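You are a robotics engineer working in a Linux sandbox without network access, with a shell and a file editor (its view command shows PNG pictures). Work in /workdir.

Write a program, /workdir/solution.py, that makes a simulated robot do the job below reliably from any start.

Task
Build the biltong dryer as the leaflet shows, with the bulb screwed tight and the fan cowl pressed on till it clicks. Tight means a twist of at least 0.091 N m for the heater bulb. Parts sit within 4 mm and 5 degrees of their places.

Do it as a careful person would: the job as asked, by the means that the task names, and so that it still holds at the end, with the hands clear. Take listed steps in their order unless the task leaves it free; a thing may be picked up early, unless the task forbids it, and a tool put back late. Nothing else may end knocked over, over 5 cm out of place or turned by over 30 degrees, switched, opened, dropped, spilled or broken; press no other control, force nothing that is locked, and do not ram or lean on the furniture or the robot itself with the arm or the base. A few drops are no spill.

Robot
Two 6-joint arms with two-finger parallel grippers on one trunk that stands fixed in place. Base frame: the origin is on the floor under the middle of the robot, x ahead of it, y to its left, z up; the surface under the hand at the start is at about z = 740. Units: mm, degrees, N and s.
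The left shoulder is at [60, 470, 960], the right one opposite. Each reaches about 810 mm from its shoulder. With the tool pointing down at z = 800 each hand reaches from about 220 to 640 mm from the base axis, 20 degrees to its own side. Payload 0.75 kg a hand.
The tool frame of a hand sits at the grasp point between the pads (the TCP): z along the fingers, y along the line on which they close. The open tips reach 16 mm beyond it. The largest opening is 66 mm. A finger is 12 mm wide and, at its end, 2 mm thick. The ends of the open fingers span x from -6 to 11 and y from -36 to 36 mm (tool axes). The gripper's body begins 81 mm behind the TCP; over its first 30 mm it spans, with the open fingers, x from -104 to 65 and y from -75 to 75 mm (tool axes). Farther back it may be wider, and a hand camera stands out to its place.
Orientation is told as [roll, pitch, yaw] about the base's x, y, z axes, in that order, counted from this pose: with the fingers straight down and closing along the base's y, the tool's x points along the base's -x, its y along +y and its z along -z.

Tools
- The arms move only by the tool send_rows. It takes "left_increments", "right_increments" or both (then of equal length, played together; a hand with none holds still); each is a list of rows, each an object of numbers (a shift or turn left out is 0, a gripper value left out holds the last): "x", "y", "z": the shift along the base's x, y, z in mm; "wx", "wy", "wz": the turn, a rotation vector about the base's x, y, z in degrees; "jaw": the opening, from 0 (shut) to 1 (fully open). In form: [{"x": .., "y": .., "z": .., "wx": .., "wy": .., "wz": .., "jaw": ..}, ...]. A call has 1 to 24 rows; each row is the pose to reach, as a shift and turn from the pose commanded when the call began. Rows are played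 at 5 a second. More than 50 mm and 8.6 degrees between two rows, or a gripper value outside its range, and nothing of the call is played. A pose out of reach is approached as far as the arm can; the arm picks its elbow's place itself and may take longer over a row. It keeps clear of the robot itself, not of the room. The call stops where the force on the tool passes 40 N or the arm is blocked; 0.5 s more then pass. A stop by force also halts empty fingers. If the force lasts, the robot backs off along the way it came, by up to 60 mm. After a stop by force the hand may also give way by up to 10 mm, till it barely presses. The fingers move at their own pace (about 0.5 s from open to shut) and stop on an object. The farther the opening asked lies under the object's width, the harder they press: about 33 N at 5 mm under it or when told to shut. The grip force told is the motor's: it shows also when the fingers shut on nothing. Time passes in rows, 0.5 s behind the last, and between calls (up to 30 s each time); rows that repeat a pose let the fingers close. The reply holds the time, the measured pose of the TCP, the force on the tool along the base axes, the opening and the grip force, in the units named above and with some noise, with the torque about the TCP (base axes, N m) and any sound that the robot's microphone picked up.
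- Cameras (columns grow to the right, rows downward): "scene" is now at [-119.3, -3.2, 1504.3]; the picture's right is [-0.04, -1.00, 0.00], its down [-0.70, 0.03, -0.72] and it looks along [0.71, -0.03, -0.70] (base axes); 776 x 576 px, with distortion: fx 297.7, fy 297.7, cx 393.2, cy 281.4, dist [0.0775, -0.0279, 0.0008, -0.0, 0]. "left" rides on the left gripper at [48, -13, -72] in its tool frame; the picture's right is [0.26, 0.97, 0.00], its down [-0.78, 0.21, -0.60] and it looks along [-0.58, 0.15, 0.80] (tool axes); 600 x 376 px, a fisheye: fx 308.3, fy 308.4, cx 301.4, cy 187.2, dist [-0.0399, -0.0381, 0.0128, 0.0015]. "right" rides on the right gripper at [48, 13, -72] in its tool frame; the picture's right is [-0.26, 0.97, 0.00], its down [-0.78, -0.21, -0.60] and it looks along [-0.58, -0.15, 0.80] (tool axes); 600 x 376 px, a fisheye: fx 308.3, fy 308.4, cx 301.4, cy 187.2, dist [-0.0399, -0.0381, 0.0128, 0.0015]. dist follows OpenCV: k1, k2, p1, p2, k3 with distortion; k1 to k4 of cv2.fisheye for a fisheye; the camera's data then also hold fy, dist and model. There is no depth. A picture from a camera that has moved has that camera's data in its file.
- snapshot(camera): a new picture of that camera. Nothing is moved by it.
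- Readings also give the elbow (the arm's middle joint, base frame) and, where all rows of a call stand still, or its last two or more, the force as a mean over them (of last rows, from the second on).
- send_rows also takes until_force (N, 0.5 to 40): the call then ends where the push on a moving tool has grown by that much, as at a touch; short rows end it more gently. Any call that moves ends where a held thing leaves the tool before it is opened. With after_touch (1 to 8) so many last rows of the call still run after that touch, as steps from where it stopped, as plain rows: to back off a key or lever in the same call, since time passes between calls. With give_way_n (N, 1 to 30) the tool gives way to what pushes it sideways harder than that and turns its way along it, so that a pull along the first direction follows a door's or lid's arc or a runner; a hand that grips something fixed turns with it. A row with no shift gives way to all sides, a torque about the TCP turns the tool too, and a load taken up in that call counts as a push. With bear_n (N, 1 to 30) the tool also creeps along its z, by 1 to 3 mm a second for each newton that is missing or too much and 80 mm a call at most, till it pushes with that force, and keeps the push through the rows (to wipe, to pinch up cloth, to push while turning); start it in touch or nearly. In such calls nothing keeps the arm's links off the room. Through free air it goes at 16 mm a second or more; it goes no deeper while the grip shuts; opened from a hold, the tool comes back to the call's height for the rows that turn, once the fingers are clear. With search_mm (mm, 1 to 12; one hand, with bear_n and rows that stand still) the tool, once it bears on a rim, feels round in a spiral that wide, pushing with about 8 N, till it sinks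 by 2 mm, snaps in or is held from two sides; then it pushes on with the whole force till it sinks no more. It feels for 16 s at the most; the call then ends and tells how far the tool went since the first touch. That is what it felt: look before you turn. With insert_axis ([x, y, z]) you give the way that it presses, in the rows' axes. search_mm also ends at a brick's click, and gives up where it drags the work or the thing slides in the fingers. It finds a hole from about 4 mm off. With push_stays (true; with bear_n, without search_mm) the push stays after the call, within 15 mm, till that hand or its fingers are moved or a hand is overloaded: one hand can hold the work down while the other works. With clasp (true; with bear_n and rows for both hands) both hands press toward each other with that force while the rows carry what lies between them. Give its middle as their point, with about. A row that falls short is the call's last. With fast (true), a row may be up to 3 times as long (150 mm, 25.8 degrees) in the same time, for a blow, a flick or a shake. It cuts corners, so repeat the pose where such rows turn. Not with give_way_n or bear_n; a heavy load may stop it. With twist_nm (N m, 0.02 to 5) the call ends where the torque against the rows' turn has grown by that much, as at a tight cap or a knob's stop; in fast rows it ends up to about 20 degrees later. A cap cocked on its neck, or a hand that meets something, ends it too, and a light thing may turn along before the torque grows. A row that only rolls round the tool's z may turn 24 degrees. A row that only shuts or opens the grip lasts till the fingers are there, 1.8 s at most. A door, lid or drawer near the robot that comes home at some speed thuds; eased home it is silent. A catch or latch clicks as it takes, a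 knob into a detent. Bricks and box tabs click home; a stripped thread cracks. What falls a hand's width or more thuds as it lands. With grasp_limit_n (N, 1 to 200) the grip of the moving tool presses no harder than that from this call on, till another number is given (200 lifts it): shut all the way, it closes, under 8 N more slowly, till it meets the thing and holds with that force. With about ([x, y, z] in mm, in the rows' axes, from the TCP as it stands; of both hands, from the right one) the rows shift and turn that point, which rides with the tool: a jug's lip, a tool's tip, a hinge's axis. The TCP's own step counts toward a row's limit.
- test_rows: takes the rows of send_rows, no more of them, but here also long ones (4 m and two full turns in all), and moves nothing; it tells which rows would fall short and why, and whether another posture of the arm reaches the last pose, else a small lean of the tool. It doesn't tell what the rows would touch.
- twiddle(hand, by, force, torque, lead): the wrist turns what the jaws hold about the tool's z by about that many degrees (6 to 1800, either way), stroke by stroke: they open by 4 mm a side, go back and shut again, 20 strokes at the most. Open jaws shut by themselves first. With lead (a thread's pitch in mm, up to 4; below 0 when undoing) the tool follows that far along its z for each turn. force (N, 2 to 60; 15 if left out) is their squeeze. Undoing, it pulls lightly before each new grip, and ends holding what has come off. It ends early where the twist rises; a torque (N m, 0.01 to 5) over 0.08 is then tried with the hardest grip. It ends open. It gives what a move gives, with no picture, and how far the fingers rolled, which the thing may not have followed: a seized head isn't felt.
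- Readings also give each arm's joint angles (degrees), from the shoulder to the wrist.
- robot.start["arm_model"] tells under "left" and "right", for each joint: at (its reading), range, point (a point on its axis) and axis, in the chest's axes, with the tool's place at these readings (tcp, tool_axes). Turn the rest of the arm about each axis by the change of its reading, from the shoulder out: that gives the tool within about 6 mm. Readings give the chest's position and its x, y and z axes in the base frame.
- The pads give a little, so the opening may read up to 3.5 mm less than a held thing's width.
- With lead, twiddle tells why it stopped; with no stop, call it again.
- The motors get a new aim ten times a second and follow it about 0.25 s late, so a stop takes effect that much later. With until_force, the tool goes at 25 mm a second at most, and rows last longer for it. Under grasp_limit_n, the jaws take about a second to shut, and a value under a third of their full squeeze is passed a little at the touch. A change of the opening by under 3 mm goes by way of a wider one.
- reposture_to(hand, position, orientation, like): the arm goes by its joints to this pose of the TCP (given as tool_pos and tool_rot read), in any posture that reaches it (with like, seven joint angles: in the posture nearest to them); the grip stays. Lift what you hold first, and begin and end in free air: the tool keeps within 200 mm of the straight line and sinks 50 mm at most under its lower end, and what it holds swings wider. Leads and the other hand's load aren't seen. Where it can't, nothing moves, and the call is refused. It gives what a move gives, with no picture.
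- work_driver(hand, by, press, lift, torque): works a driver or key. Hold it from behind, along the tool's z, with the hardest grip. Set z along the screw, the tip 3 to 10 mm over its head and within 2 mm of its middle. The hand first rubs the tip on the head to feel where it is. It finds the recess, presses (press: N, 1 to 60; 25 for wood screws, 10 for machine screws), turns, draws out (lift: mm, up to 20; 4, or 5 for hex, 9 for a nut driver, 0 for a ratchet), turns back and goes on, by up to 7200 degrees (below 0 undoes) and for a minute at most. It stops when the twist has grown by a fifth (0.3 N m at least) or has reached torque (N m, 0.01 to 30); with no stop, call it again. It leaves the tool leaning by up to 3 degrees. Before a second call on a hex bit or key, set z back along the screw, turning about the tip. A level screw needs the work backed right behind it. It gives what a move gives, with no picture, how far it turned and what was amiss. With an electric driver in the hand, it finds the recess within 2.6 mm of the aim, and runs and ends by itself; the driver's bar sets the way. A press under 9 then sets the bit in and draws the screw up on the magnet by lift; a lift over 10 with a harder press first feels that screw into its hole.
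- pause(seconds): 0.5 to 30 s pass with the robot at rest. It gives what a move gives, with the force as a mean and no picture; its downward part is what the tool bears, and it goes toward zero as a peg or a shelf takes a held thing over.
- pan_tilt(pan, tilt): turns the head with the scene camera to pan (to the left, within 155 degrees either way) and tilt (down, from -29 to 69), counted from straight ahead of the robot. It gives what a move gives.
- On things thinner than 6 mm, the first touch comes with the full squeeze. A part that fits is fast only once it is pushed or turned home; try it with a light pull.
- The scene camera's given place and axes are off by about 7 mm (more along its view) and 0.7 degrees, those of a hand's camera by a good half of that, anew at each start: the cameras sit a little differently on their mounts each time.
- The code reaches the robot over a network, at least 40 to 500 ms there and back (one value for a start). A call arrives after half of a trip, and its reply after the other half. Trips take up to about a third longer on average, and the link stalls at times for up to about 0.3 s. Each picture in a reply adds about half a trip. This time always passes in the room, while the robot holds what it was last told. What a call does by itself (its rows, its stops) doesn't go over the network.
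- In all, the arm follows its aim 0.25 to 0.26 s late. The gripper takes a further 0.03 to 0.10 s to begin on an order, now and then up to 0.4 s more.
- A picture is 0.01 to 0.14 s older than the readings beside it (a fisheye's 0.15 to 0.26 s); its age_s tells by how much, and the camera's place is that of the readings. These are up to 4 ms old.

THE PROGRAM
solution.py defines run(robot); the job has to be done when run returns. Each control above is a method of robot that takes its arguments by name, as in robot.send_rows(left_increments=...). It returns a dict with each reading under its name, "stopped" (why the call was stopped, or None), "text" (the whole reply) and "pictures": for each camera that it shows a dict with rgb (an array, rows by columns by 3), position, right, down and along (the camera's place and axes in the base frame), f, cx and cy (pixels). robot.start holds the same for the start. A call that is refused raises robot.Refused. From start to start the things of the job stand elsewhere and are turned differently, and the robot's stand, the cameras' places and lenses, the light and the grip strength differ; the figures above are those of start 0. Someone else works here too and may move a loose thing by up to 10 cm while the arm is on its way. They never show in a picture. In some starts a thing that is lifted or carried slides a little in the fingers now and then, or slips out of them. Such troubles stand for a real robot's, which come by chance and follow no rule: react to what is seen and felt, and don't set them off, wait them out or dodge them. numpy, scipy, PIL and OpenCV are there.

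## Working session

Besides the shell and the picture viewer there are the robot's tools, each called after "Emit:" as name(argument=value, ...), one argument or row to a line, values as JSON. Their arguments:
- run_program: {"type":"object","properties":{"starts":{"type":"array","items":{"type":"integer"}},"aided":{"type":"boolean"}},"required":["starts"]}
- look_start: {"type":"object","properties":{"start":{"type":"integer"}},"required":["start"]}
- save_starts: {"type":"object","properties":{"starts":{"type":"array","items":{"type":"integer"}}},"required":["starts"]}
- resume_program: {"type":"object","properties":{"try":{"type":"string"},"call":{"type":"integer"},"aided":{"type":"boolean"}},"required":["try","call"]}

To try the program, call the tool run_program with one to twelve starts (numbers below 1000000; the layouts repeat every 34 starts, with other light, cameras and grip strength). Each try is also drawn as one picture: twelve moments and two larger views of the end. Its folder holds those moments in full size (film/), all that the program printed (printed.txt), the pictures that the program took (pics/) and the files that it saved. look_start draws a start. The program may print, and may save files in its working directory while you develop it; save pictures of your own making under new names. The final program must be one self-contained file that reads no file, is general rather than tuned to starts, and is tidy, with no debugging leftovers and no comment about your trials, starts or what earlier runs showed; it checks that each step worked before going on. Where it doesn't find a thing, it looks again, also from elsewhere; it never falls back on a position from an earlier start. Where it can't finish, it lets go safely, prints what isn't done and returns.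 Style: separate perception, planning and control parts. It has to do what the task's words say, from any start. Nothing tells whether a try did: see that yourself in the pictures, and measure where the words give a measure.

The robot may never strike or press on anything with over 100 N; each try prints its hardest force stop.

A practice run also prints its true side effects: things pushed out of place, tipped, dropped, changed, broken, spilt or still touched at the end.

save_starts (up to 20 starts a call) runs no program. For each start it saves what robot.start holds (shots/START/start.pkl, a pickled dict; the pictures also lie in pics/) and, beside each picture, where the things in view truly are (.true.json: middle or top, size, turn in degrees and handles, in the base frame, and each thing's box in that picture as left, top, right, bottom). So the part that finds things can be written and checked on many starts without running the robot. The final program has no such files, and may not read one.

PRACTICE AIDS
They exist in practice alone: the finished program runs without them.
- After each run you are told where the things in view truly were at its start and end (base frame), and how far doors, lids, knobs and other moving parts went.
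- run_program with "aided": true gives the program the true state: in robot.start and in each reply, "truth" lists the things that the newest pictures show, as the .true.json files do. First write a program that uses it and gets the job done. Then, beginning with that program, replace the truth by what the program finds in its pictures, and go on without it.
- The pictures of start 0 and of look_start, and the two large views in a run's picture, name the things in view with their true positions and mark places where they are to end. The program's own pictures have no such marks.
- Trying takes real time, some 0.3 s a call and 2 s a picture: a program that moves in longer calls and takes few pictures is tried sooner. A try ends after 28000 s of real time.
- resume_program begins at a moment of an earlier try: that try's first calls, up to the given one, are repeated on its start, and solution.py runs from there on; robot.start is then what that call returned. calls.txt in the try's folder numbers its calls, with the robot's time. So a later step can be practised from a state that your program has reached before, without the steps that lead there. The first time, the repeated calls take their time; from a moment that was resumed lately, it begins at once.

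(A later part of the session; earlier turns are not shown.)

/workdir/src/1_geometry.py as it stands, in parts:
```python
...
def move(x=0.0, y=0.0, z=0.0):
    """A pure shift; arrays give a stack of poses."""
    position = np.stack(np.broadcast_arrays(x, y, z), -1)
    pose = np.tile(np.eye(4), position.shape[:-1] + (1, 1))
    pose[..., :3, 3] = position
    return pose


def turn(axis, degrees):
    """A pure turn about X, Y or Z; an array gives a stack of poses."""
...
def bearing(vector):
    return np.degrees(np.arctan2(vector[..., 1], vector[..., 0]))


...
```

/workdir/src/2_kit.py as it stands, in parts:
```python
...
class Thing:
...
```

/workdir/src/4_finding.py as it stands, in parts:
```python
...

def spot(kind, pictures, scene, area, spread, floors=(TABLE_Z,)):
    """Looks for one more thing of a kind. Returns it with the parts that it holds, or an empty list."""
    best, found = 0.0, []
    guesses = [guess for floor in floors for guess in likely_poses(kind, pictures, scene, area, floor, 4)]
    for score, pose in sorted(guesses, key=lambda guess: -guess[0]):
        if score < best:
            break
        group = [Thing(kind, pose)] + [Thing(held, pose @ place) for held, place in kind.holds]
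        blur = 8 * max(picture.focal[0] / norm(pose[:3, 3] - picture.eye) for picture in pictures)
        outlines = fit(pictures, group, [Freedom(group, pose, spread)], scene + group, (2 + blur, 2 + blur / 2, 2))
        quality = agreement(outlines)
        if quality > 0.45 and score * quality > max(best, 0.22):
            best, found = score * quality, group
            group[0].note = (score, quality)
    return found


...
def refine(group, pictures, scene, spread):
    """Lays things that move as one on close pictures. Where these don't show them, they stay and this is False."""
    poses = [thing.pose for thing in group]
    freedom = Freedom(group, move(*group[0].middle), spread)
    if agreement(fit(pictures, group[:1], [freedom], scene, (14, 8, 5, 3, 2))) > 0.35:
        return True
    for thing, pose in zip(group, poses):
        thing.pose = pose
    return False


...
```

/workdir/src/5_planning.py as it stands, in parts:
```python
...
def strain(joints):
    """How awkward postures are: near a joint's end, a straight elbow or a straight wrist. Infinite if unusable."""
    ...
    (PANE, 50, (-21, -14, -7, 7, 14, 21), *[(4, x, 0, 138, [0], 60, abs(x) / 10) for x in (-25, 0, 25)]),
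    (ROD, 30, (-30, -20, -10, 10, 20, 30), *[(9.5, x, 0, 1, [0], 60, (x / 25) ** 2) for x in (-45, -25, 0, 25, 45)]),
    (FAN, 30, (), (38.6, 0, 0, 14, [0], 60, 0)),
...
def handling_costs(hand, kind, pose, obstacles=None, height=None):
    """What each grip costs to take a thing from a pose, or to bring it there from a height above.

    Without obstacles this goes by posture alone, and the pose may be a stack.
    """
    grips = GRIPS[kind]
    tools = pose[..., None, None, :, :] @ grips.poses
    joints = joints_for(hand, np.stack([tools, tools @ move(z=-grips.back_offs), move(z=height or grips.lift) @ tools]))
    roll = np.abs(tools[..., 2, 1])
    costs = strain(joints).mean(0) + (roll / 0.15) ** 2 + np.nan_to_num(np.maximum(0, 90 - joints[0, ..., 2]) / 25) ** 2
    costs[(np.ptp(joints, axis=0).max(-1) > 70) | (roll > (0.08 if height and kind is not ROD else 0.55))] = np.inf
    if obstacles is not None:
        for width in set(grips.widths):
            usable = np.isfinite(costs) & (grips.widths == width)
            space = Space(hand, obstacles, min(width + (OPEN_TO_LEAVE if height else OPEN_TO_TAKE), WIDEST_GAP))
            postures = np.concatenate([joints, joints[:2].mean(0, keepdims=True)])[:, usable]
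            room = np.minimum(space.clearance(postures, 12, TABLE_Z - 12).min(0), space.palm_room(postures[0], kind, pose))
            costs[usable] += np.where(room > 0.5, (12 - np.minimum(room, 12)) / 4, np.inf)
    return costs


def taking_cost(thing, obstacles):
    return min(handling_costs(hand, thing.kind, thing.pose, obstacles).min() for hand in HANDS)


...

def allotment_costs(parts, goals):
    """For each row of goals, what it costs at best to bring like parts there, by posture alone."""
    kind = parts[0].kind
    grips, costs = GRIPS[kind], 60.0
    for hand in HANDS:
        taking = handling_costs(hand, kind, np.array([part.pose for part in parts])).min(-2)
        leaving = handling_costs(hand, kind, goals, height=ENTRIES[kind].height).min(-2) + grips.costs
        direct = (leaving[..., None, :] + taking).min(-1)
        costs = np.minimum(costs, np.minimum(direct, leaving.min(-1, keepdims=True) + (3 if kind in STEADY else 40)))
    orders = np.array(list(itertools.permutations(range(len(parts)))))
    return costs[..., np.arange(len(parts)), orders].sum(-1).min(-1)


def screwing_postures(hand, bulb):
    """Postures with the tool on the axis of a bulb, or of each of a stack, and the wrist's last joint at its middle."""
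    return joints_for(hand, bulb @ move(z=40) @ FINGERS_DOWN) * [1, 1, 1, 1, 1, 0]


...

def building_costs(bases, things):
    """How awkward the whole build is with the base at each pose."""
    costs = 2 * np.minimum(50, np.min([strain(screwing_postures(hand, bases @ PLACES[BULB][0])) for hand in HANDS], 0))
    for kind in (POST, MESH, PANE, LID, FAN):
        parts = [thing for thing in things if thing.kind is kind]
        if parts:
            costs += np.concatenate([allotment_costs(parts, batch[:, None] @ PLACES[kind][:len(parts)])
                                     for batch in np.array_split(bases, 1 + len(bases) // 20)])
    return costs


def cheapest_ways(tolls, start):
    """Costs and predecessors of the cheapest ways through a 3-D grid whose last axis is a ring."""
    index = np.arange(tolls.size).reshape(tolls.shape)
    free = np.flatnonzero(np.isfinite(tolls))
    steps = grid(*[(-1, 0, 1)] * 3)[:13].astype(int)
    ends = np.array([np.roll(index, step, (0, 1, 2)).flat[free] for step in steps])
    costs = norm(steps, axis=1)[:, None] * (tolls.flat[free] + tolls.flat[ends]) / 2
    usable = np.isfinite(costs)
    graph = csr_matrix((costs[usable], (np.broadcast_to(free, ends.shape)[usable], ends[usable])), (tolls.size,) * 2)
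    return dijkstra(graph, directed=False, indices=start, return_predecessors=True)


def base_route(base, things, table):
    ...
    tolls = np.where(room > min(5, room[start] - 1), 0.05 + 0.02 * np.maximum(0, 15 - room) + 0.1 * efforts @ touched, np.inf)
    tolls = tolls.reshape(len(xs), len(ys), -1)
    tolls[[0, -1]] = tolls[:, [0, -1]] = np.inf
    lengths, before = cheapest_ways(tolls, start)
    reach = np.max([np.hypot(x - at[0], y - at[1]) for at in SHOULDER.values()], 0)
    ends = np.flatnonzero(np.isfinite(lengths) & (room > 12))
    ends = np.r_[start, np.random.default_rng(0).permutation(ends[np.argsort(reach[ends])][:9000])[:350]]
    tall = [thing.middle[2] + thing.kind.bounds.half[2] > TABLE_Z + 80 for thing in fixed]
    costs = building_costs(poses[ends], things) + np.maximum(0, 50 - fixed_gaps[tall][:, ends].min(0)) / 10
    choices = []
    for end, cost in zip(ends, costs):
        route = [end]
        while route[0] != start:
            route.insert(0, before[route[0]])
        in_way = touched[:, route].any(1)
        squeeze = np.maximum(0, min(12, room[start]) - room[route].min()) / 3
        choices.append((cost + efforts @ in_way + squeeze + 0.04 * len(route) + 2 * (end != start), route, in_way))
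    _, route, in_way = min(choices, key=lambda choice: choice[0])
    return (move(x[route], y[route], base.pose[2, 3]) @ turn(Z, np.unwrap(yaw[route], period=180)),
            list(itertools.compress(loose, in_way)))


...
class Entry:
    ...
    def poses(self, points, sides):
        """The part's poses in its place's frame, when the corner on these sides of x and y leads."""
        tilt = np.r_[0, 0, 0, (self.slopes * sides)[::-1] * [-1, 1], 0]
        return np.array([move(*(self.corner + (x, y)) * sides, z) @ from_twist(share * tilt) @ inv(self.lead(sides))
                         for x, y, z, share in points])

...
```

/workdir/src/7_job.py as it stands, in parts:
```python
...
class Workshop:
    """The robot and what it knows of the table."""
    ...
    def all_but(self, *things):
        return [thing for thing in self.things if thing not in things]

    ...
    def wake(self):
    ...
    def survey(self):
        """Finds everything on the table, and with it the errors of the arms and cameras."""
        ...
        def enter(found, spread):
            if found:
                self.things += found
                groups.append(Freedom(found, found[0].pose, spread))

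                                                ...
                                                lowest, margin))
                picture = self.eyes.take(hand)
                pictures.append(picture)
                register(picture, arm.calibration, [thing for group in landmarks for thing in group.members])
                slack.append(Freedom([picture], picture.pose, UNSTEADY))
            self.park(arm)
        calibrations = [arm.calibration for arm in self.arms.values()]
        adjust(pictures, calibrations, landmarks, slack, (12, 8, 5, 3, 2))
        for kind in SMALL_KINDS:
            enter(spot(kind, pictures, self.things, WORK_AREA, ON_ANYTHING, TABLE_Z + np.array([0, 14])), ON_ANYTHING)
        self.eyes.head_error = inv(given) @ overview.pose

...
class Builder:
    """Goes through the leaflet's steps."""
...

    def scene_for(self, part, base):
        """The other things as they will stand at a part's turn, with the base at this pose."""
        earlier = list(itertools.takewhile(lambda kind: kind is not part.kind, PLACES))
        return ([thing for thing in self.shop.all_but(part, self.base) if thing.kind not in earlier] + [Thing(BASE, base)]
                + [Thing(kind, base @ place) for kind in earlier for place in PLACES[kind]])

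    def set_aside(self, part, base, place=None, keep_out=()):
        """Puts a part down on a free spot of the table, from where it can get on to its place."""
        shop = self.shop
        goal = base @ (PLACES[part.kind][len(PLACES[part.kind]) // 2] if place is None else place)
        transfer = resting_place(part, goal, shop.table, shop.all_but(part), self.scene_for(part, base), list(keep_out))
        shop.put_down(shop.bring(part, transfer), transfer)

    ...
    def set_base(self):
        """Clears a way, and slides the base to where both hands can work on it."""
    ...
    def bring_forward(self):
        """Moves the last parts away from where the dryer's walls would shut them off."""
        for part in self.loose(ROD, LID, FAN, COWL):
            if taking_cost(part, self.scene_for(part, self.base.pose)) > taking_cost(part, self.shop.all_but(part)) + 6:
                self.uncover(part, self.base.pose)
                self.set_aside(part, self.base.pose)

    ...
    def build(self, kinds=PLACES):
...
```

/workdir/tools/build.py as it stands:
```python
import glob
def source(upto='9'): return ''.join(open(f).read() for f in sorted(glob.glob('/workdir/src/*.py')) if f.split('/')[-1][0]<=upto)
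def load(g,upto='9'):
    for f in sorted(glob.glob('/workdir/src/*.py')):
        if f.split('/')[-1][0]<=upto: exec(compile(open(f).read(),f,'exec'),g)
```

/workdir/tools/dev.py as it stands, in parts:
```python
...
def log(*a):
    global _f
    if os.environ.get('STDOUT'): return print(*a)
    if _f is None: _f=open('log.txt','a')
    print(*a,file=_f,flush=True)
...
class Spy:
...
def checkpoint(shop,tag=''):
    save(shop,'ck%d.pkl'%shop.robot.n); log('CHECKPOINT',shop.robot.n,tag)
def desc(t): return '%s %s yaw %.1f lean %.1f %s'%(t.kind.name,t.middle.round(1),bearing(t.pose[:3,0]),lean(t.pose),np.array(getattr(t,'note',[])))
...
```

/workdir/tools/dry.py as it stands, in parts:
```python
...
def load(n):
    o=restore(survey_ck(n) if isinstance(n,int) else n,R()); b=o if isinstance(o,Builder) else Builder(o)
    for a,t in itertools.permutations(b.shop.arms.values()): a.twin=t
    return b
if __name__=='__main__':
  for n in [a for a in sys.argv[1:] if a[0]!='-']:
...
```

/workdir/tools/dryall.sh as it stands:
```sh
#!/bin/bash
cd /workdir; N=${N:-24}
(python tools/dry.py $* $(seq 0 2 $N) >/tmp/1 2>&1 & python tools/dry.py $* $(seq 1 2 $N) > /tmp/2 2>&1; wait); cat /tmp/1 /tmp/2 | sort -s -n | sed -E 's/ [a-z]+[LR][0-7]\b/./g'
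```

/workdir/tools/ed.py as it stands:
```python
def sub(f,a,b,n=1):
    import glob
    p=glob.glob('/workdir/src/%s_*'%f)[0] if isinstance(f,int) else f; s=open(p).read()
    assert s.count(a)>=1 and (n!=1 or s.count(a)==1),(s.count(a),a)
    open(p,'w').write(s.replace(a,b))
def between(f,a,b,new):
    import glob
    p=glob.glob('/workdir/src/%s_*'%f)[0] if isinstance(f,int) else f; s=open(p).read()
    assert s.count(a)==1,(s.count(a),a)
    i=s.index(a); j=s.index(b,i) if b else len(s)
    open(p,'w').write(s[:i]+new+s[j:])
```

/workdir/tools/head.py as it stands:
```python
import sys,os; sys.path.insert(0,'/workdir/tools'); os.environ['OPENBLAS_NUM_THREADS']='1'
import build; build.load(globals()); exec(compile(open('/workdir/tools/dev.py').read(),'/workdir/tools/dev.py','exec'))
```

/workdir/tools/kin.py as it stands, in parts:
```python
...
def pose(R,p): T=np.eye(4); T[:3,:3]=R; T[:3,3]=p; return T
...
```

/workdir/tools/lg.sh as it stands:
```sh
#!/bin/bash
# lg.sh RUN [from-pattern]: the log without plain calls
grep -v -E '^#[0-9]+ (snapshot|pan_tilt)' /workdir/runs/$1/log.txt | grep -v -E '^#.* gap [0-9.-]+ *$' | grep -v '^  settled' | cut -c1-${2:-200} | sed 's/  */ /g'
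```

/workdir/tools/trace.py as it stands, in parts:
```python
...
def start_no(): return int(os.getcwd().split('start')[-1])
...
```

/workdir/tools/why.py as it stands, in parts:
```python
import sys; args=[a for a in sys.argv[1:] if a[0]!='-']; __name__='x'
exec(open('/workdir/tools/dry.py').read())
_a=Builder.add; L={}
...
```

View /workdir/view/a.png

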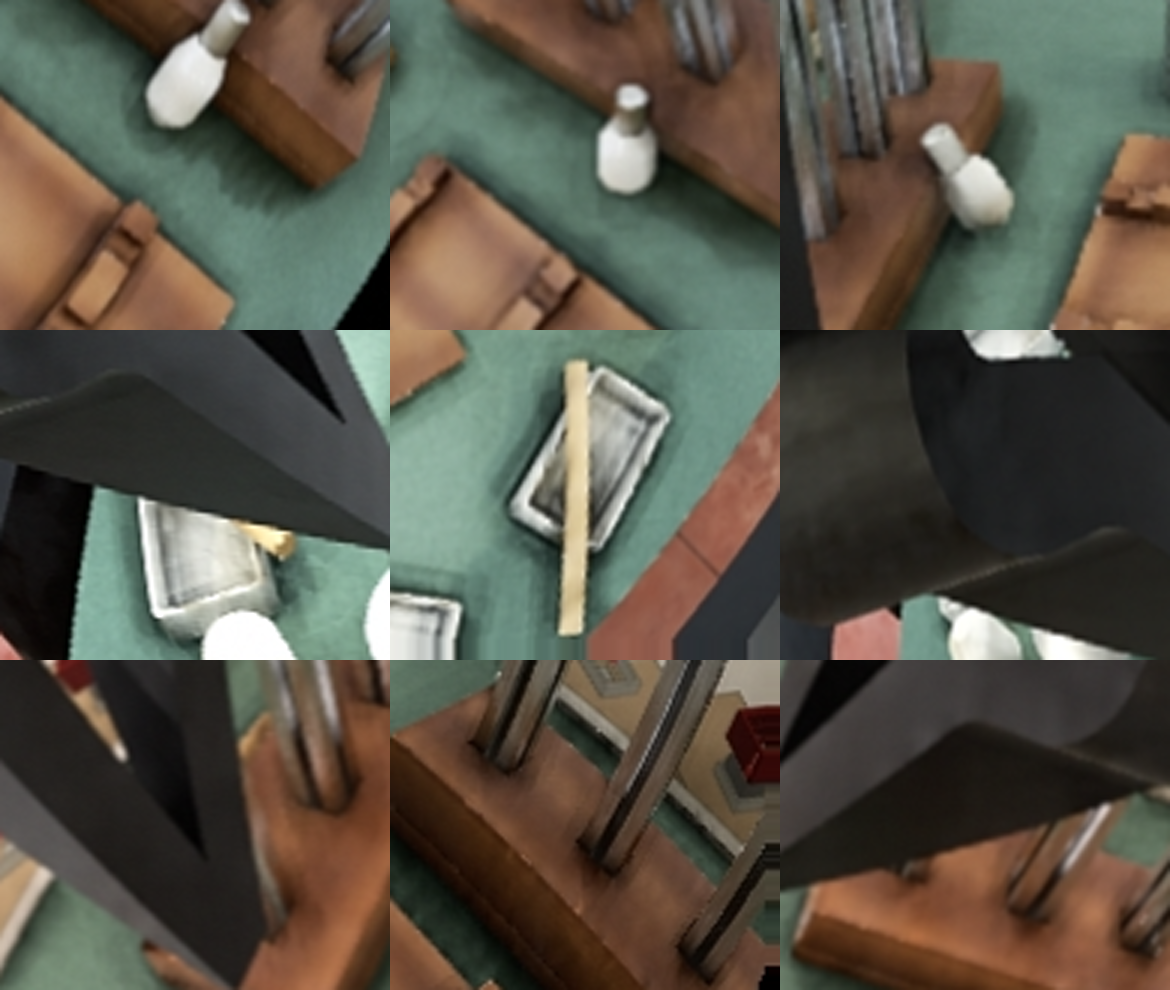

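```bash
cd /workdir; python - <<'E'
exec(open('/workdir/tools/ed.py').read())
sub(5,"(-30, -20, -10, 10, 20, 30), *[(9.5, x, 0, 1, [0], 60, (x / 25) ** 2) for x in (-45, -25, 0, 25, 45)]","(-39, -30, -21, -14, -7, 7, 14, 21, 30, 39),\n     *[(9.5, x, 0, 1, [0], 60, (x / 25) ** 2) for x in (-45, -25, 0, 25, 45)]")
sub(5,"(roll / 0.15) ** 2","(roll / 0.13) ** 1.5"); sub(5,"else 0.55))","else 0.66))")
sub(5,"costs[usable] += np.where(room > 0.5, (12 - np.minimum(room, 12)) / 4, np.inf)","costs[usable] += np.interp(room, (-3, 0.5, 12), (12, 3, 0), left=np.inf)")
between(5,'def allotment_costs(','def screwing_postures(','''def allotment_costs(parts, goals, obstacles=None):
    """What it costs at best to bring like parts to their goals. Without obstacles, for each row of goals."""
    kind = parts[0].kind
    grips, costs = GRIPS[kind], 60.0
    for hand in HANDS:
        taking = np.array([handling_costs(hand, kind, part.pose, obstacles).min(0) for part in parts]) + grips.costs
        leaving = np.stack([handling_costs(hand, kind, goal, obstacles, ENTRIES[kind].height).min(-2)
                            for goal in np.moveaxis(goals, -3, 0)], -2)
        direct = (leaving[..., None, :] + taking).min(-1)
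        relayed = leaving.min(-1, keepdims=True) + (3 if kind in STEADY else 25 if kind is POST else 60)
        costs = np.minimum(costs, np.minimum(direct, relayed))
    orders = np.array(list(itertools.permutations(range(len(parts)))))
    return costs[..., np.arange(len(parts)), orders].sum(-1).min(-1)


def scene_before(kind, things, base):
    """The things as they will stand when it is a kind's turn, with the base at this pose."""
    earlier = list(itertools.takewhile(lambda other: other is not kind, PLACES))
    return ([thing for thing in things if thing.kind not in earlier + [BASE]] + [Thing(BASE, base)]
            + [Thing(other, base @ place) for other in earlier for place in PLACES[other]])


''')
between(5,'def building_costs(','def cheapest_ways','''def building_costs(base, things):
    """How awkward the build is with the base at a pose. A stack of poses is judged by the arms' postures alone."""
    costs = 2 * np.minimum(50, np.min([strain(screwing_postures(hand, base @ PLACES[BULB][0])) for hand in HANDS], 0))
    for kind in (POST, MESH, PANE, LID):
        parts = [thing for thing in things if thing.kind is kind]
        obstacles = [thing for thing in scene_before(kind, things, base) if thing.kind is not kind] if base.ndim == 2 else None
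        if parts:
            costs = costs + allotment_costs(parts, base[..., None, :, :] @ PLACES[kind][:len(parts)], obstacles)
    return costs


''')
sub(5,"    costs = building_costs(poses[ends], things) + np.maximum(","    costs = np.maximum(")
sub(5,'''    _, route, in_way = min(choices, key=lambda choice: choice[0])
''','''    promising = np.argsort([choice[0] for choice in choices] + building_costs(poses[ends], things))[:30]
    _, route, in_way = choices[min(promising, key=lambda i: choices[i][0] + building_costs(poses[ends[i]], things))]
''')
between(7,'    def scene_for(','    def set_aside(','')
sub(7,"self.scene_for(part, base)","scene_before(part.kind, shop.all_but(part), base)")
sub(7,'''            if taking_cost(part, self.scene_for(part, self.base.pose)) > taking_cost(part, self.shop.all_but(part)) + 6:
''','''            others = self.shop.all_but(part)
            if taking_cost(part, scene_before(part.kind, others, self.base.pose)) > taking_cost(part, others) + 6:
''')
sub(7,'''        for kind in SMALL_KINDS:
            enter(''','''        for kind in SMALL_KINDS * 2:
            if len(self.all(kind)) < len(PLACES[kind]):
                enter(''')
sub(4,'''def spot(''','''def level(thing):
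    """A rod looks the same however it has rolled; its grips count on its y lying level."""
    if thing.kind is ROD:
        thing.pose = thing.pose @ move(z=5) @ turn(X, -bearing(thing.pose[2, [2, 1]])) @ move(z=-5)


def spot(''')
sub(4,"            group[0].note","            level(group[0])\n            group[0].note")
sub(4,"> 0.35:\n        return True","> 0.35:\n        level(group[0])\n        return True")
sub('/workdir/tools/dry.py',"a.twin=t\n","a.twin=t\n    for t in b.shop.things: level(t)\n")
E
timeout 570 tools/dryall.sh
```

```text
0 30s cowl>0 @405,50,-178.. dishR8....... paneL12 paneL9. rodR12 rodR14...
Traceback (most recent call last):
  File "/workdir/tools/dry.py", line 50, in <module>
    b.build()
    ~~~~~~~^^
  File "/workdir/src/7_job.py", line 355, in build
    i, j = next_transfer(parts, self.base.pose @ places, self.shop.things)
           ~~~~~~~~~~~~~^^^^^^^^^^^^^^^^^^^^^^^^^^^^^^^^^^^^^^^^^^^^^^^^^^
  File "/workdir/src/5_planning.py", line 343, in next_transfer
    return max(zip(*linear_sum_assignment(costs)), key=urgency)
                    ~~~~~~~~~~~~~~~~~~~~~^^^^^^^
ValueError: expected a matrix (2-D array), got a 1 array
1 48s cowl>0 dish>0 rod>0 @350,149,-166.............. rodR8. fanR9.
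2 46s cowl>0 dish>1 rod>0 rod>2 @358,108,-178... post>0............. fanR8.
3 38s cowl>0 @389,48,-1. rod>1......... paneL10 paneL8......
4 38s dish>0 @367,89,-5.. rod>2............ rodR10...
5 47s cowl>0 rod>2 rod>0 @349,50,175.. dishL8...............
6 40s cowl>0 @333,101,81.. rod>3 dishL8.... postR9..........
7 34s cowl>0 dish>2 bulb>2 @376,125,80.. dishR8. postR15.. postR10...... rodL12...
8 46s cowl>0 dish>2 rod>0 @352,74,78.... rod>7..............
9 36s cowl>0 dish>0 shie>0 bulb>0 @378,103,82.... postR12......... rodR13...
10 36s @383,65,1.. rod>4.. postR11...... paneL9......
11 27s cowl>0 dish>0 @352,111,-175.. dishR10........... rodL16...
12 40s cowl>0 dish>1 @392,24,-2 post>0........... paneL10.. rod>20....
13 41s cowl>0 dish>1 rod>0 @357,83,177.. dishR8........... rodL16...
14 31s @360,90,169... post>0...............
15 35s cowl>0 rod>3 @376,96,74.. dishR8.......... rodR10 rodR10...
16 44s @388,175,83............. rod>5. !(the rod can't be taken anywhere) FAILED
17 36s @366,116,85. dishR9 dishL9. postR8......... rodR10...
18 38s cowl>0 dish>4 rod>1 @363,121,81.. dishL8. postR8......... rod>11....
19 36s cowl>0 rod>0 @354,121,83. dishR8 dishL9........... rodR9...
20 11s @355,49,-4.. FAILED
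21 36s dish>1 dish>1 @359,69,0 post>1 post>0 bulbR10... rod>4..............
22 34s dish>0 @392,112,81 post>0.. dishR8........... rodL12...
23 32s @352,29,176..................
24 31s cowl>0 @365,134,7.. dishR8...............
```

```bash
cd /workdir; cat > solution.py <<'E'
exec(open('/workdir/tools/head.py').read()); exec(open('/workdir/tools/trace.py').read())
@guarded
def run(robot):
    shop=Workshop(Spy(robot)); shop.wake(); shop.survey(); checkpoint(shop,'survey')
    for t in shop.things: log('FOUND',desc(t))
    if start_no()<31:
        b=Builder(shop); b.set_base(); b.build([POST,MESH,PANE,ROD,LID,FAN,COWL])
E
cat > tools/l2.sh <<'E'
#!/bin/bash
# compact log
/workdir/tools/lg.sh $1 260 | grep -v -E '^ (refine|relate|put_down|CARRIED)|^FOUND|twist_nm|^BRING|^ASIDE|^BULBZ|^Traceback|^ [A-Za-z~^]*[a-z~^]' | sed -E 's/ yaw.*\] (left|right)/ \1/; s/\[ /[/g; s/ \]/]/g; s/CHECKPOINT/CK/; s/SIGHT/S/; s/INSERTED/IN/' | awk '/^(TAKE|TROUBLE|#)/{printf "\n"} {printf "%s ",$0} END{print ""}'
E
chmod +x tools/l2.sh
```

```text
(no output)
```

Emit:
run_program(
  starts=[25,26,27,28,29,30,31,32,33],
  aided=true,
)

```text
start 25: the program ran to its end; ended at 309 s after 114 calls; force stops 0; side effects: none; picture: runs/036_start25/film.png
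truly, at the start (base frame, mm): dryer base middle [399.0, 130.0, 765.0], turned -87.0 degrees; corner post middle [485.0, -50.0, 845.0], turned -90.0 degrees; corner post middle [485.0, -110.0, 845.0], turned -90.0 degrees; corner post middle [485.0, -170.0, 845.0], turned -90.0 degrees; corner post middle [485.0, -230.0, 845.0], turned -90.0 degrees; notched pane middle [528.0, 436.0, 837.0], turned -114.0 degrees; mesh panel middle [455.0, 469.0, 837.0], turned -114.0 degrees; notched pane middle [565.0, 420.0, 837.0], turned -114.0 degrees; mesh panel middle [492.0, 453.0, 837.0], turned -114.0 degrees; hanging rod middle [584.0, -179.0, 745.0], turned -63.0 degrees; hanging rod middle [538.0, 117.0, 745.0], turned 110.0 degrees; hanging rod middle [209.0, -15.0, 745.0], turned -97.0 degrees; bulb shield middle [391.0, -332.0, 773.0], turned -137.0 degrees; drip dish middle [240.0, 257.0, 749.0], turned -113.0 degrees; drip dish middle [223.0, -145.0, 749.0], turned 90.0 degrees; dryer lid middle [269.0, 443.0, 754.0], turned -82.0 degrees
truly, at the end (base frame, mm): dryer base middle [399.0, 130.0, 765.0], turned -87.0 degrees; corner post middle [485.0, -50.0, 845.0], turned -90.0 degrees; corner post middle [459.0, 44.0, 843.0], turned -87.0 degrees; corner post middle [485.0, -169.0, 845.0], turned -90.0 degrees; corner post middle [339.0, 217.0, 843.0], turned -87.0 degrees; notched pane middle [528.0, 436.0, 837.0], turned -114.0 degrees; mesh panel middle [455.0, 469.0, 837.0], turned -114.0 degrees; notched pane middle [565.0, 420.0, 837.0], turned -114.0 degrees; mesh panel middle [492.0, 453.0, 837.0], turned -114.0 degrees; hanging rod middle [584.0, -179.0, 745.0], turned -63.0 degrees; hanging rod middle [538.0, 117.0, 745.0], turned 110.0 degrees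; hanging rod middle [209.0, -15.0, 745.0], turned -97.0 degrees; bulb shield middle [391.0, -332.0, 773.0], turned -137.0 degrees; drip dish middle [240.0, 257.0, 749.0], turned -113.0 degrees; drip dish middle [223.0, -145.0, 749.0], turned 90.0 degrees; dryer lid middle [269.0, 443.0, 754.0], turned -82.0 degrees
EXC Trouble('the post slipped out of the fingers')

start 26: the program ran to its end; ended at 980 s after 384 calls; force stops 0; side effects: bd end1 is still touched; picture: runs/036_start26/film.png
truly, at the start (base frame, mm): dryer base middle [452.0, 48.0, 765.0], turned -87.0 degrees; corner post middle [516.0, -133.0, 845.0], turned -90.0 degrees; corner post middle [517.0, -193.0, 845.0], turned -90.0 degrees; corner post middle [517.0, -253.0, 845.0], turned -90.0 degrees; corner post middle [517.0, -313.0, 845.0], turned -90.0 degrees; notched pane middle [658.0, 303.0, 837.0], turned -128.0 degrees; mesh panel middle [595.0, 353.0, 837.0], turned -128.0 degrees; notched pane middle [690.0, 279.0, 837.0], turned -128.0 degrees; mesh panel middle [627.0, 328.0, 837.0], turned -128.0 degrees; hanging rod middle [581.0, -414.0, 745.0], turned 149.0 degrees; hanging rod middle [312.0, -227.0, 745.0], turned 75.0 degrees; hanging rod middle [438.0, -425.0, 745.0], turned -50.0 degrees; bulb shield middle [628.0, -284.0, 773.0], turned 82.0 degrees; drip dish middle [282.0, -26.0, 749.0], turned 174.0 degrees; drip dish middle [274.0, -498.0, 749.0], turned 123.0 degrees; dryer lid middle [329.0, 347.0, 754.0], turned -93.0 degrees
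truly, at the end (base frame, mm): dryer base middle [364.0, 49.0, 765.0], turned -91.0 degrees; corner post middle [417.0, -43.0, 843.0], turned -91.0 degrees; corner post middle [309.0, 39.0, 804.0], turned -91.0 degrees; corner post middle [312.0, 143.0, 843.0], turned -91.0 degrees; corner post middle [421.0, 139.0, 843.0], turned -91.0 degrees; notched pane middle [658.0, 303.0, 837.0], turned -128.0 degrees; mesh panel middle [366.0, 142.0, 855.0], turned 178.0 degrees; notched pane middle [690.0, 279.0, 837.0], turned -128.0 degrees; mesh panel middle [362.0, -43.0, 1041.0], turned 179.0 degrees; hanging rod middle [581.0, -414.0, 745.0], turned 149.0 degrees; hanging rod middle [312.0, -227.0, 745.0], turned 75.0 degrees; hanging rod middle [438.0, -425.0, 745.0], turned -50.0 degrees; bulb shield middle [628.0, -284.0, 773.0], turned 82.0 degrees; drip dish middle [274.0, -498.0, 749.0], turned 123.0 degrees; dryer lid middle [329.0, 347.0, 754.0], turned -93.0 degrees; dryer fan middle [301.0, -342.0, 752.0], turned -69.0 degrees
EXC Trouble("the mesh panel doesn't go in")

start 27: the program ran to its end; ended at 142 s after 44 calls; force stops 0; side effects: none; picture: runs/036_start27/film.png
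truly, at the start (base frame, mm): dryer base middle [505.0, 110.0, 765.0], turned 166.0 degrees; corner post middle [527.0, -83.0, 845.0], turned -85.0 degrees; corner post middle [533.0, -143.0, 845.0], turned -85.0 degrees; corner post middle [539.0, -202.0, 845.0], turned -85.0 degrees; corner post middle [544.0, -262.0, 845.0], turned -85.0 degrees; notched pane middle [575.0, 381.0, 837.0], turned -75.0 degrees; mesh panel middle [498.0, 361.0, 837.0], turned -75.0 degrees; notched pane middle [614.0, 391.0, 837.0], turned -75.0 degrees; mesh panel middle [536.0, 371.0, 837.0], turned -75.0 degrees; hanging rod middle [392.0, -237.0, 751.0], turned 51.0 degrees; hanging rod middle [224.0, -48.0, 745.0], turned 99.0 degrees; hanging rod middle [279.0, -115.0, 763.0], turned -95.0 degrees; bulb shield middle [274.0, -370.0, 773.0], turned 152.0 degrees; drip dish middle [260.0, 34.0, 749.0], turned 99.0 degrees; drip dish middle [263.0, -126.0, 749.0], turned 2.0 degrees; dryer lid middle [315.0, 378.0, 754.0], turned 101.0 degrees
truly, at the end (base frame, mm): dryer base middle [457.0, 131.0, 765.0], turned 137.0 degrees; corner post middle [527.0, -83.0, 845.0], turned -85.0 degrees; corner post middle [533.0, -143.0, 845.0], turned -85.0 degrees; corner post middle [539.0, -202.0, 845.0], turned -85.0 degrees; corner post middle [544.0, -262.0, 845.0], turned -85.0 degrees; notched pane middle [575.0, 381.0, 837.0], turned -75.0 degrees; mesh panel middle [498.0, 361.0, 837.0], turned -75.0 degrees; notched pane middle [614.0, 391.0, 837.0], turned -75.0 degrees; mesh panel middle [536.0, 371.0, 837.0], turned -75.0 degrees; hanging rod middle [392.0, -237.0, 751.0], turned 51.0 degrees; hanging rod middle [224.0, -48.0, 745.0], turned 99.0 degrees; hanging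 rod middle [279.0, -115.0, 763.0], turned -95.0 degrees; bulb shield middle [274.0, -370.0, 773.0], turned 152.0 degrees; drip dish middle [260.0, 34.0, 749.0], turned 99.0 degrees; drip dish middle [263.0, -126.0, 749.0], turned 2.0 degrees; dryer lid middle [315.0, 378.0, 754.0], turned 101.0 degrees
EXC Trouble('the base slipped out of the fingers')

start 28: the program ran to its end; ended at 207 s after 69 calls; force stops 0; side effects: none; picture: runs/036_start28/film.png
truly, at the start (base frame, mm): dryer base middle [431.0, 53.0, 765.0], turned -2.0 degrees; corner post middle [526.0, -217.0, 845.0], turned -90.0 degrees; corner post middle [526.0, -277.0, 845.0], turned -90.0 degrees; corner post middle [526.0, -337.0, 845.0], turned -90.0 degrees; corner post middle [526.0, -397.0, 845.0], turned -90.0 degrees; notched pane middle [620.0, 270.0, 837.0], turned -114.0 degrees; mesh panel middle [546.0, 302.0, 837.0], turned -114.0 degrees; notched pane middle [656.0, 254.0, 837.0], turned -114.0 degrees; mesh panel middle [583.0, 286.0, 837.0], turned -114.0 degrees; hanging rod middle [322.0, -215.0, 749.0], turned -117.0 degrees; hanging rod middle [595.0, -74.0, 745.0], turned 160.0 degrees; hanging rod middle [618.0, -258.0, 745.0], turned -115.0 degrees; bulb shield middle [386.0, -439.0, 773.0], turned -151.0 degrees; drip dish middle [293.0, -164.0, 749.0], turned -91.0 degrees; drip dish middle [283.0, -300.0, 749.0], turned 82.0 degrees; dryer lid middle [350.0, 305.0, 754.0], turned -86.0 degrees
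truly, at the end (base frame, mm): dryer base middle [385.0, 94.0, 765.0], turned 7.0 degrees; corner post middle [526.0, -217.0, 845.0], turned -90.0 degrees; corner post middle [526.0, -277.0, 845.0], turned -90.0 degrees; corner post middle [526.0, -337.0, 845.0], turned -90.0 degrees; corner post middle [526.0, -397.0, 845.0], turned -90.0 degrees; notched pane middle [620.0, 270.0, 837.0], turned -114.0 degrees; mesh panel middle [546.0, 302.0, 837.0], turned -114.0 degrees; notched pane middle [656.0, 254.0, 837.0], turned -114.0 degrees; mesh panel middle [583.0, 286.0, 837.0], turned -114.0 degrees; hanging rod middle [322.0, -215.0, 749.0], turned -117.0 degrees; hanging rod middle [595.0, -74.0, 745.0], turned 160.0 degrees; hanging rod middle [618.0, -258.0, 745.0], turned -115.0 degrees; bulb shield middle [386.0, -439.0, 773.0], turned -151.0 degrees; drip dish middle [293.0, -164.0, 749.0], turned -91.0 degrees; drip dish middle [283.0, -300.0, 749.0], turned 82.0 degrees; dryer lid middle [350.0, 305.0, 754.0], turned -86.0 degrees
EXC ValueError('expected a matrix (2-D array), got a 1 array')

start 29: the program ran to its end; ended at 235 s after 81 calls; force stops 0; side effects: none; picture: runs/036_start29/film.png
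truly, at the start (base frame, mm): dryer base middle [560.0, 216.0, 765.0], turned 0.0 degrees; corner post middle [540.0, -65.0, 845.0], turned -90.0 degrees; corner post middle [540.0, -125.0, 845.0], turned -90.0 degrees; corner post middle [540.0, -185.0, 845.0], turned -90.0 degrees; corner post middle [540.0, -245.0, 845.0], turned -90.0 degrees; notched pane middle [490.0, 465.0, 837.0], turned -106.0 degrees; mesh panel middle [413.0, 487.0, 837.0], turned -106.0 degrees; notched pane middle [529.0, 454.0, 837.0], turned -106.0 degrees; mesh panel middle [452.0, 476.0, 837.0], turned -106.0 degrees; hanging rod middle [327.0, -312.0, 745.0], turned 81.0 degrees; hanging rod middle [540.0, 33.0, 745.0], turned 22.0 degrees; hanging rod middle [276.0, 74.0, 745.0], turned 100.0 degrees; bulb shield middle [426.0, -345.0, 773.0], turned -167.0 degrees; drip dish middle [369.0, 141.0, 749.0], turned 170.0 degrees; drip dish middle [225.0, -157.0, 749.0], turned 64.0 degrees; dryer lid middle [272.0, 428.0, 754.0], turned -95.0 degrees
truly, at the end (base frame, mm): dryer base middle [560.0, 216.0, 765.0], turned 0.0 degrees; corner post middle [540.0, -65.0, 845.0], turned -90.0 degrees; corner post middle [540.0, -125.0, 845.0], turned -90.0 degrees; corner post middle [540.0, -185.0, 845.0], turned -90.0 degrees; corner post middle [540.0, -245.0, 845.0], turned -90.0 degrees; notched pane middle [490.0, 465.0, 837.0], turned -106.0 degrees; mesh panel middle [413.0, 487.0, 837.0], turned -106.0 degrees; notched pane middle [529.0, 454.0, 837.0], turned -106.0 degrees; mesh panel middle [452.0, 476.0, 837.0], turned -106.0 degrees; hanging rod middle [327.0, -312.0, 745.0], turned 81.0 degrees; hanging rod middle [486.0, 54.0, 745.0], turned 22.0 degrees; hanging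 rod middle [327.0, 666.0, 745.0], turned -135.0 degrees; bulb shield middle [426.0, -345.0, 773.0], turned -167.0 degrees; drip dish middle [483.0, 664.0, 749.0], turned -120.0 degrees; drip dish middle [225.0, -157.0, 749.0], turned 64.0 degrees; dryer lid middle [272.0, 428.0, 754.0], turned -95.0 degrees
EXC Trouble("the rod isn't where it was")

start 30: the program ran to its end; ended at 259 s after 80 calls; force stops 0; side effects: bd base is still touched; picture: runs/036_start30/film.png
truly, at the start (base frame, mm): dryer base middle [423.0, 178.0, 765.0], turned -93.0 degrees; corner post middle [524.0, -52.0, 845.0], turned -84.0 degrees; corner post middle [529.0, -111.0, 845.0], turned -84.0 degrees; corner post middle [535.0, -171.0, 845.0], turned -84.0 degrees; corner post middle [541.0, -231.0, 845.0], turned -84.0 degrees; notched pane middle [568.0, 448.0, 837.0], turned -74.0 degrees; mesh panel middle [491.0, 426.0, 837.0], turned -74.0 degrees; notched pane middle [607.0, 459.0, 837.0], turned -74.0 degrees; mesh panel middle [530.0, 437.0, 837.0], turned -74.0 degrees; hanging rod middle [364.0, -278.0, 745.0], turned 169.0 degrees; hanging rod middle [371.0, -70.0, 755.0], turned -3.0 degrees; hanging rod middle [656.0, 112.0, 745.0], turned 117.0 degrees; bulb shield middle [533.0, -322.0, 773.0], turned -3.0 degrees; drip dish middle [292.0, -8.0, 749.0], turned -13.0 degrees; drip dish middle [391.0, -368.0, 749.0], turned 175.0 degrees; dryer lid middle [308.0, 447.0, 754.0], turned -97.0 degrees
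truly, at the end (base frame, mm): dryer base middle [353.0, 89.0, 765.0], turned -5.0 degrees; corner post middle [524.0, -52.0, 845.0], turned -84.0 degrees; corner post middle [529.0, -111.0, 845.0], turned -84.0 degrees; corner post middle [535.0, -171.0, 845.0], turned -84.0 degrees; corner post middle [541.0, -231.0, 845.0], turned -84.0 degrees; notched pane middle [568.0, 448.0, 837.0], turned -74.0 degrees; mesh panel middle [491.0, 426.0, 837.0], turned -74.0 degrees; notched pane middle [607.0, 459.0, 837.0], turned -74.0 degrees; mesh panel middle [530.0, 437.0, 837.0], turned -74.0 degrees; hanging rod middle [364.0, -278.0, 745.0], turned 169.0 degrees; hanging rod middle [371.0, -70.0, 755.0], turned -3.0 degrees; hanging rod middle [656.0, 112.0, 745.0], turned 117.0 degrees; bulb shield middle [533.0, -322.0, 773.0], turned -3.0 degrees; drip dish middle [334.0, 665.0, 749.0], turned 60.0 degrees; drip dish middle [391.0, -368.0, 749.0], turned 175.0 degrees; dryer lid middle [308.0, 447.0, 754.0], turned -97.0 degrees
EXC Trouble('the base slipped out of the fingers')

start 31: the program ran to its end; ended at 92 s after 34 calls; force stops 0; side effects: none; picture: runs/036_start31/film.png
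truly, at the start (base frame, mm): dryer base middle [509.0, 149.0, 765.0], turned 80.0 degrees; corner post middle [562.0, -83.0, 845.0], turned -100.0 degrees; corner post middle [552.0, -142.0, 845.0], turned -100.0 degrees; corner post middle [542.0, -202.0, 845.0], turned -100.0 degrees; corner post middle [532.0, -261.0, 845.0], turned -100.0 degrees; notched pane middle [560.0, 389.0, 837.0], turned -122.0 degrees; mesh panel middle [492.0, 431.0, 837.0], turned -122.0 degrees; notched pane middle [594.0, 368.0, 837.0], turned -122.0 degrees; mesh panel middle [526.0, 410.0, 837.0], turned -122.0 degrees; hanging rod middle [371.0, -98.0, 762.0], turned -101.0 degrees; hanging rod middle [277.0, -70.0, 761.0], turned 94.0 degrees; hanging rod middle [533.0, -341.0, 745.0], turned 172.0 degrees; bulb shield middle [390.0, -433.0, 773.0], turned -164.0 degrees; drip dish middle [283.0, -97.0, 749.0], turned 10.0 degrees; drip dish middle [285.0, -200.0, 749.0], turned 0.0 degrees; dryer lid middle [305.0, 346.0, 754.0], turned -94.0 degrees
truly, at the end (base frame, mm): dryer base middle [509.0, 149.0, 765.0], turned 80.0 degrees; corner post middle [562.0, -83.0, 845.0], turned -100.0 degrees; corner post middle [552.0, -142.0, 845.0], turned -100.0 degrees; corner post middle [542.0, -202.0, 845.0], turned -100.0 degrees; corner post middle [532.0, -261.0, 845.0], turned -100.0 degrees; notched pane middle [560.0, 389.0, 837.0], turned -122.0 degrees; mesh panel middle [492.0, 431.0, 837.0], turned -122.0 degrees; notched pane middle [594.0, 368.0, 837.0], turned -122.0 degrees; mesh panel middle [526.0, 410.0, 837.0], turned -122.0 degrees; hanging rod middle [371.0, -98.0, 762.0], turned -101.0 degrees; hanging rod middle [277.0, -70.0, 761.0], turned 94.0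 degrees; hanging rod middle [533.0, -341.0, 745.0], turned 172.0 degrees; bulb shield middle [390.0, -433.0, 773.0], turned -164.0 degrees; drip dish middle [283.0, -97.0, 749.0], turned 10.0 degrees; drip dish middle [285.0, -200.0, 749.0], turned 0.0 degrees; dryer lid middle [305.0, 346.0, 754.0], turned -94.0 degrees

start 32: the program ran to its end; ended at 116 s after 42 calls; force stops 0; side effects: none; picture: runs/036_start32/film.png
truly, at the start (base frame, mm): dryer base middle [541.0, 129.0, 765.0], turned 16.0 degrees; corner post middle [568.0, -56.0, 845.0], turned -103.0 degrees; corner post middle [555.0, -114.0, 845.0], turned -103.0 degrees; corner post middle [541.0, -172.0, 845.0], turned -103.0 degrees; corner post middle [527.0, -231.0, 845.0], turned -103.0 degrees; notched pane middle [544.0, 413.0, 837.0], turned -93.0 degrees; mesh panel middle [464.0, 418.0, 837.0], turned -93.0 degrees; notched pane middle [584.0, 411.0, 837.0], turned -93.0 degrees; mesh panel middle [504.0, 416.0, 837.0], turned -93.0 degrees; hanging rod middle [304.0, -105.0, 751.0], turned -178.0 degrees; hanging rod middle [351.0, 84.0, 745.0], turned -93.0 degrees; hanging rod middle [396.0, -367.0, 745.0], turned 63.0 degrees; bulb shield middle [622.0, -339.0, 773.0], turned -63.0 degrees; drip dish middle [279.0, -177.0, 749.0], turned 47.0 degrees; drip dish middle [286.0, -419.0, 749.0], turned 7.0 degrees; dryer lid middle [316.0, 395.0, 754.0], turned -101.0 degrees
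truly, at the end (base frame, mm): dryer base middle [541.0, 129.0, 765.0], turned 16.0 degrees; corner post middle [568.0, -56.0, 845.0], turned -103.0 degrees; corner post middle [555.0, -114.0, 845.0], turned -103.0 degrees; corner post middle [541.0, -172.0, 845.0], turned -103.0 degrees; corner post middle [527.0, -231.0, 845.0], turned -103.0 degrees; notched pane middle [544.0, 413.0, 837.0], turned -93.0 degrees; mesh panel middle [464.0, 418.0, 837.0], turned -93.0 degrees; notched pane middle [584.0, 411.0, 837.0], turned -93.0 degrees; mesh panel middle [504.0, 416.0, 837.0], turned -93.0 degrees; hanging rod middle [304.0, -105.0, 751.0], turned -178.0 degrees; hanging rod middle [351.0, 84.0, 745.0], turned -93.0 degrees; hanging rod middle [396.0, -367.0, 745.0], turned 63.0 degrees; bulb shield middle [622.0, -339.0, 773.0], turned -63.0 degrees; drip dish middle [279.0, -177.0, 749.0], turned 47.0 degrees; drip dish middle [286.0, -419.0, 749.0], turned 7.0 degrees; dryer lid middle [316.0, 395.0, 754.0], turned -101.0 degrees

start 33: the program ran to its end; ended at 112 s after 40 calls; force stops 0; side effects: none; picture: runs/036_start33/film.png
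truly, at the start (base frame, mm): dryer base middle [431.0, 109.0, 765.0], turned -91.0 degrees; corner post middle [520.0, -65.0, 845.0], turned -84.0 degrees; corner post middle [526.0, -124.0, 845.0], turned -84.0 degrees; corner post middle [532.0, -184.0, 845.0], turned -84.0 degrees; corner post middle [538.0, -244.0, 845.0], turned -84.0 degrees; notched pane middle [535.0, 357.0, 837.0], turned -87.0 degrees; mesh panel middle [455.0, 353.0, 837.0], turned -87.0 degrees; notched pane middle [575.0, 359.0, 837.0], turned -87.0 degrees; mesh panel middle [495.0, 355.0, 837.0], turned -87.0 degrees; hanging rod middle [339.0, -155.0, 760.0], turned 32.0 degrees; hanging rod middle [637.0, -212.0, 745.0], turned -117.0 degrees; hanging rod middle [587.0, 71.0, 745.0], turned -146.0 degrees; bulb shield middle [314.0, -394.0, 773.0], turned 81.0 degrees; drip dish middle [276.0, -42.0, 749.0], turned -41.0 degrees; drip dish middle [285.0, -200.0, 749.0], turned 0.0 degrees; dryer lid middle [316.0, 407.0, 754.0], turned -88.0 degrees
truly, at the end (base frame, mm): dryer base middle [431.0, 109.0, 765.0], turned -91.0 degrees; corner post middle [520.0, -65.0, 845.0], turned -84.0 degrees; corner post middle [526.0, -124.0, 845.0], turned -84.0 degrees; corner post middle [532.0, -184.0, 845.0], turned -84.0 degrees; corner post middle [538.0, -244.0, 845.0], turned -84.0 degrees; notched pane middle [535.0, 357.0, 837.0], turned -87.0 degrees; mesh panel middle [455.0, 353.0, 837.0], turned -87.0 degrees; notched pane middle [575.0, 359.0, 837.0], turned -87.0 degrees; mesh panel middle [495.0, 355.0, 837.0], turned -87.0 degrees; hanging rod middle [339.0, -155.0, 760.0], turned 32.0 degrees; hanging rod middle [637.0, -212.0, 745.0], turned -117.0 degrees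; hanging rod middle [587.0, 71.0, 745.0], turned -146.0 degrees; bulb shield middle [314.0, -394.0, 773.0], turned 81.0 degrees; drip dish middle [276.0, -42.0, 749.0], turned -41.0 degrees; drip dish middle [285.0, -200.0, 749.0], turned 0.0 degrees; dryer lid middle [316.0, 407.0, 754.0], turned -88.0 degrees
```

```bash
cd /workdir; grep -c FOUND runs/036*/log.txt | tr '\n' ' '; for i in 25 26 27 28 29 30; do echo "== $i"; grep -E 'CHECKPOINT|TROUBLE' runs/036_start$i/log.txt | sed 's/CHECKPOINT//' | tr '\n' ' '; done
```

```text
runs/036_start25/log.txt:24 runs/036_start26/log.txt:24 runs/036_start27/log.txt:24 runs/036_start28/log.txt:19 runs/036_start29/log.txt:24 runs/036_start30/log.txt:24 runs/036_start31/log.txt:24 runs/036_start32/log.txt:24 runs/036_start33/log.txt:24 == 25
 37 survey  37 base  67 post  105 post TROUBLE the post slipped out of the fingers == 26
 42 survey  88 base  114 post  151 post  184 post  242 post  277 mesh panel TROUBLE the mesh panel doesn't go in == 27
 35 survey TROUBLE the base slipped out of the fingers == 28
 41 survey  69 base == 29
 41 survey TROUBLE the rod isn't where it was == 30
 38 survey TROUBLE the base slipped out of the fingers 
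```

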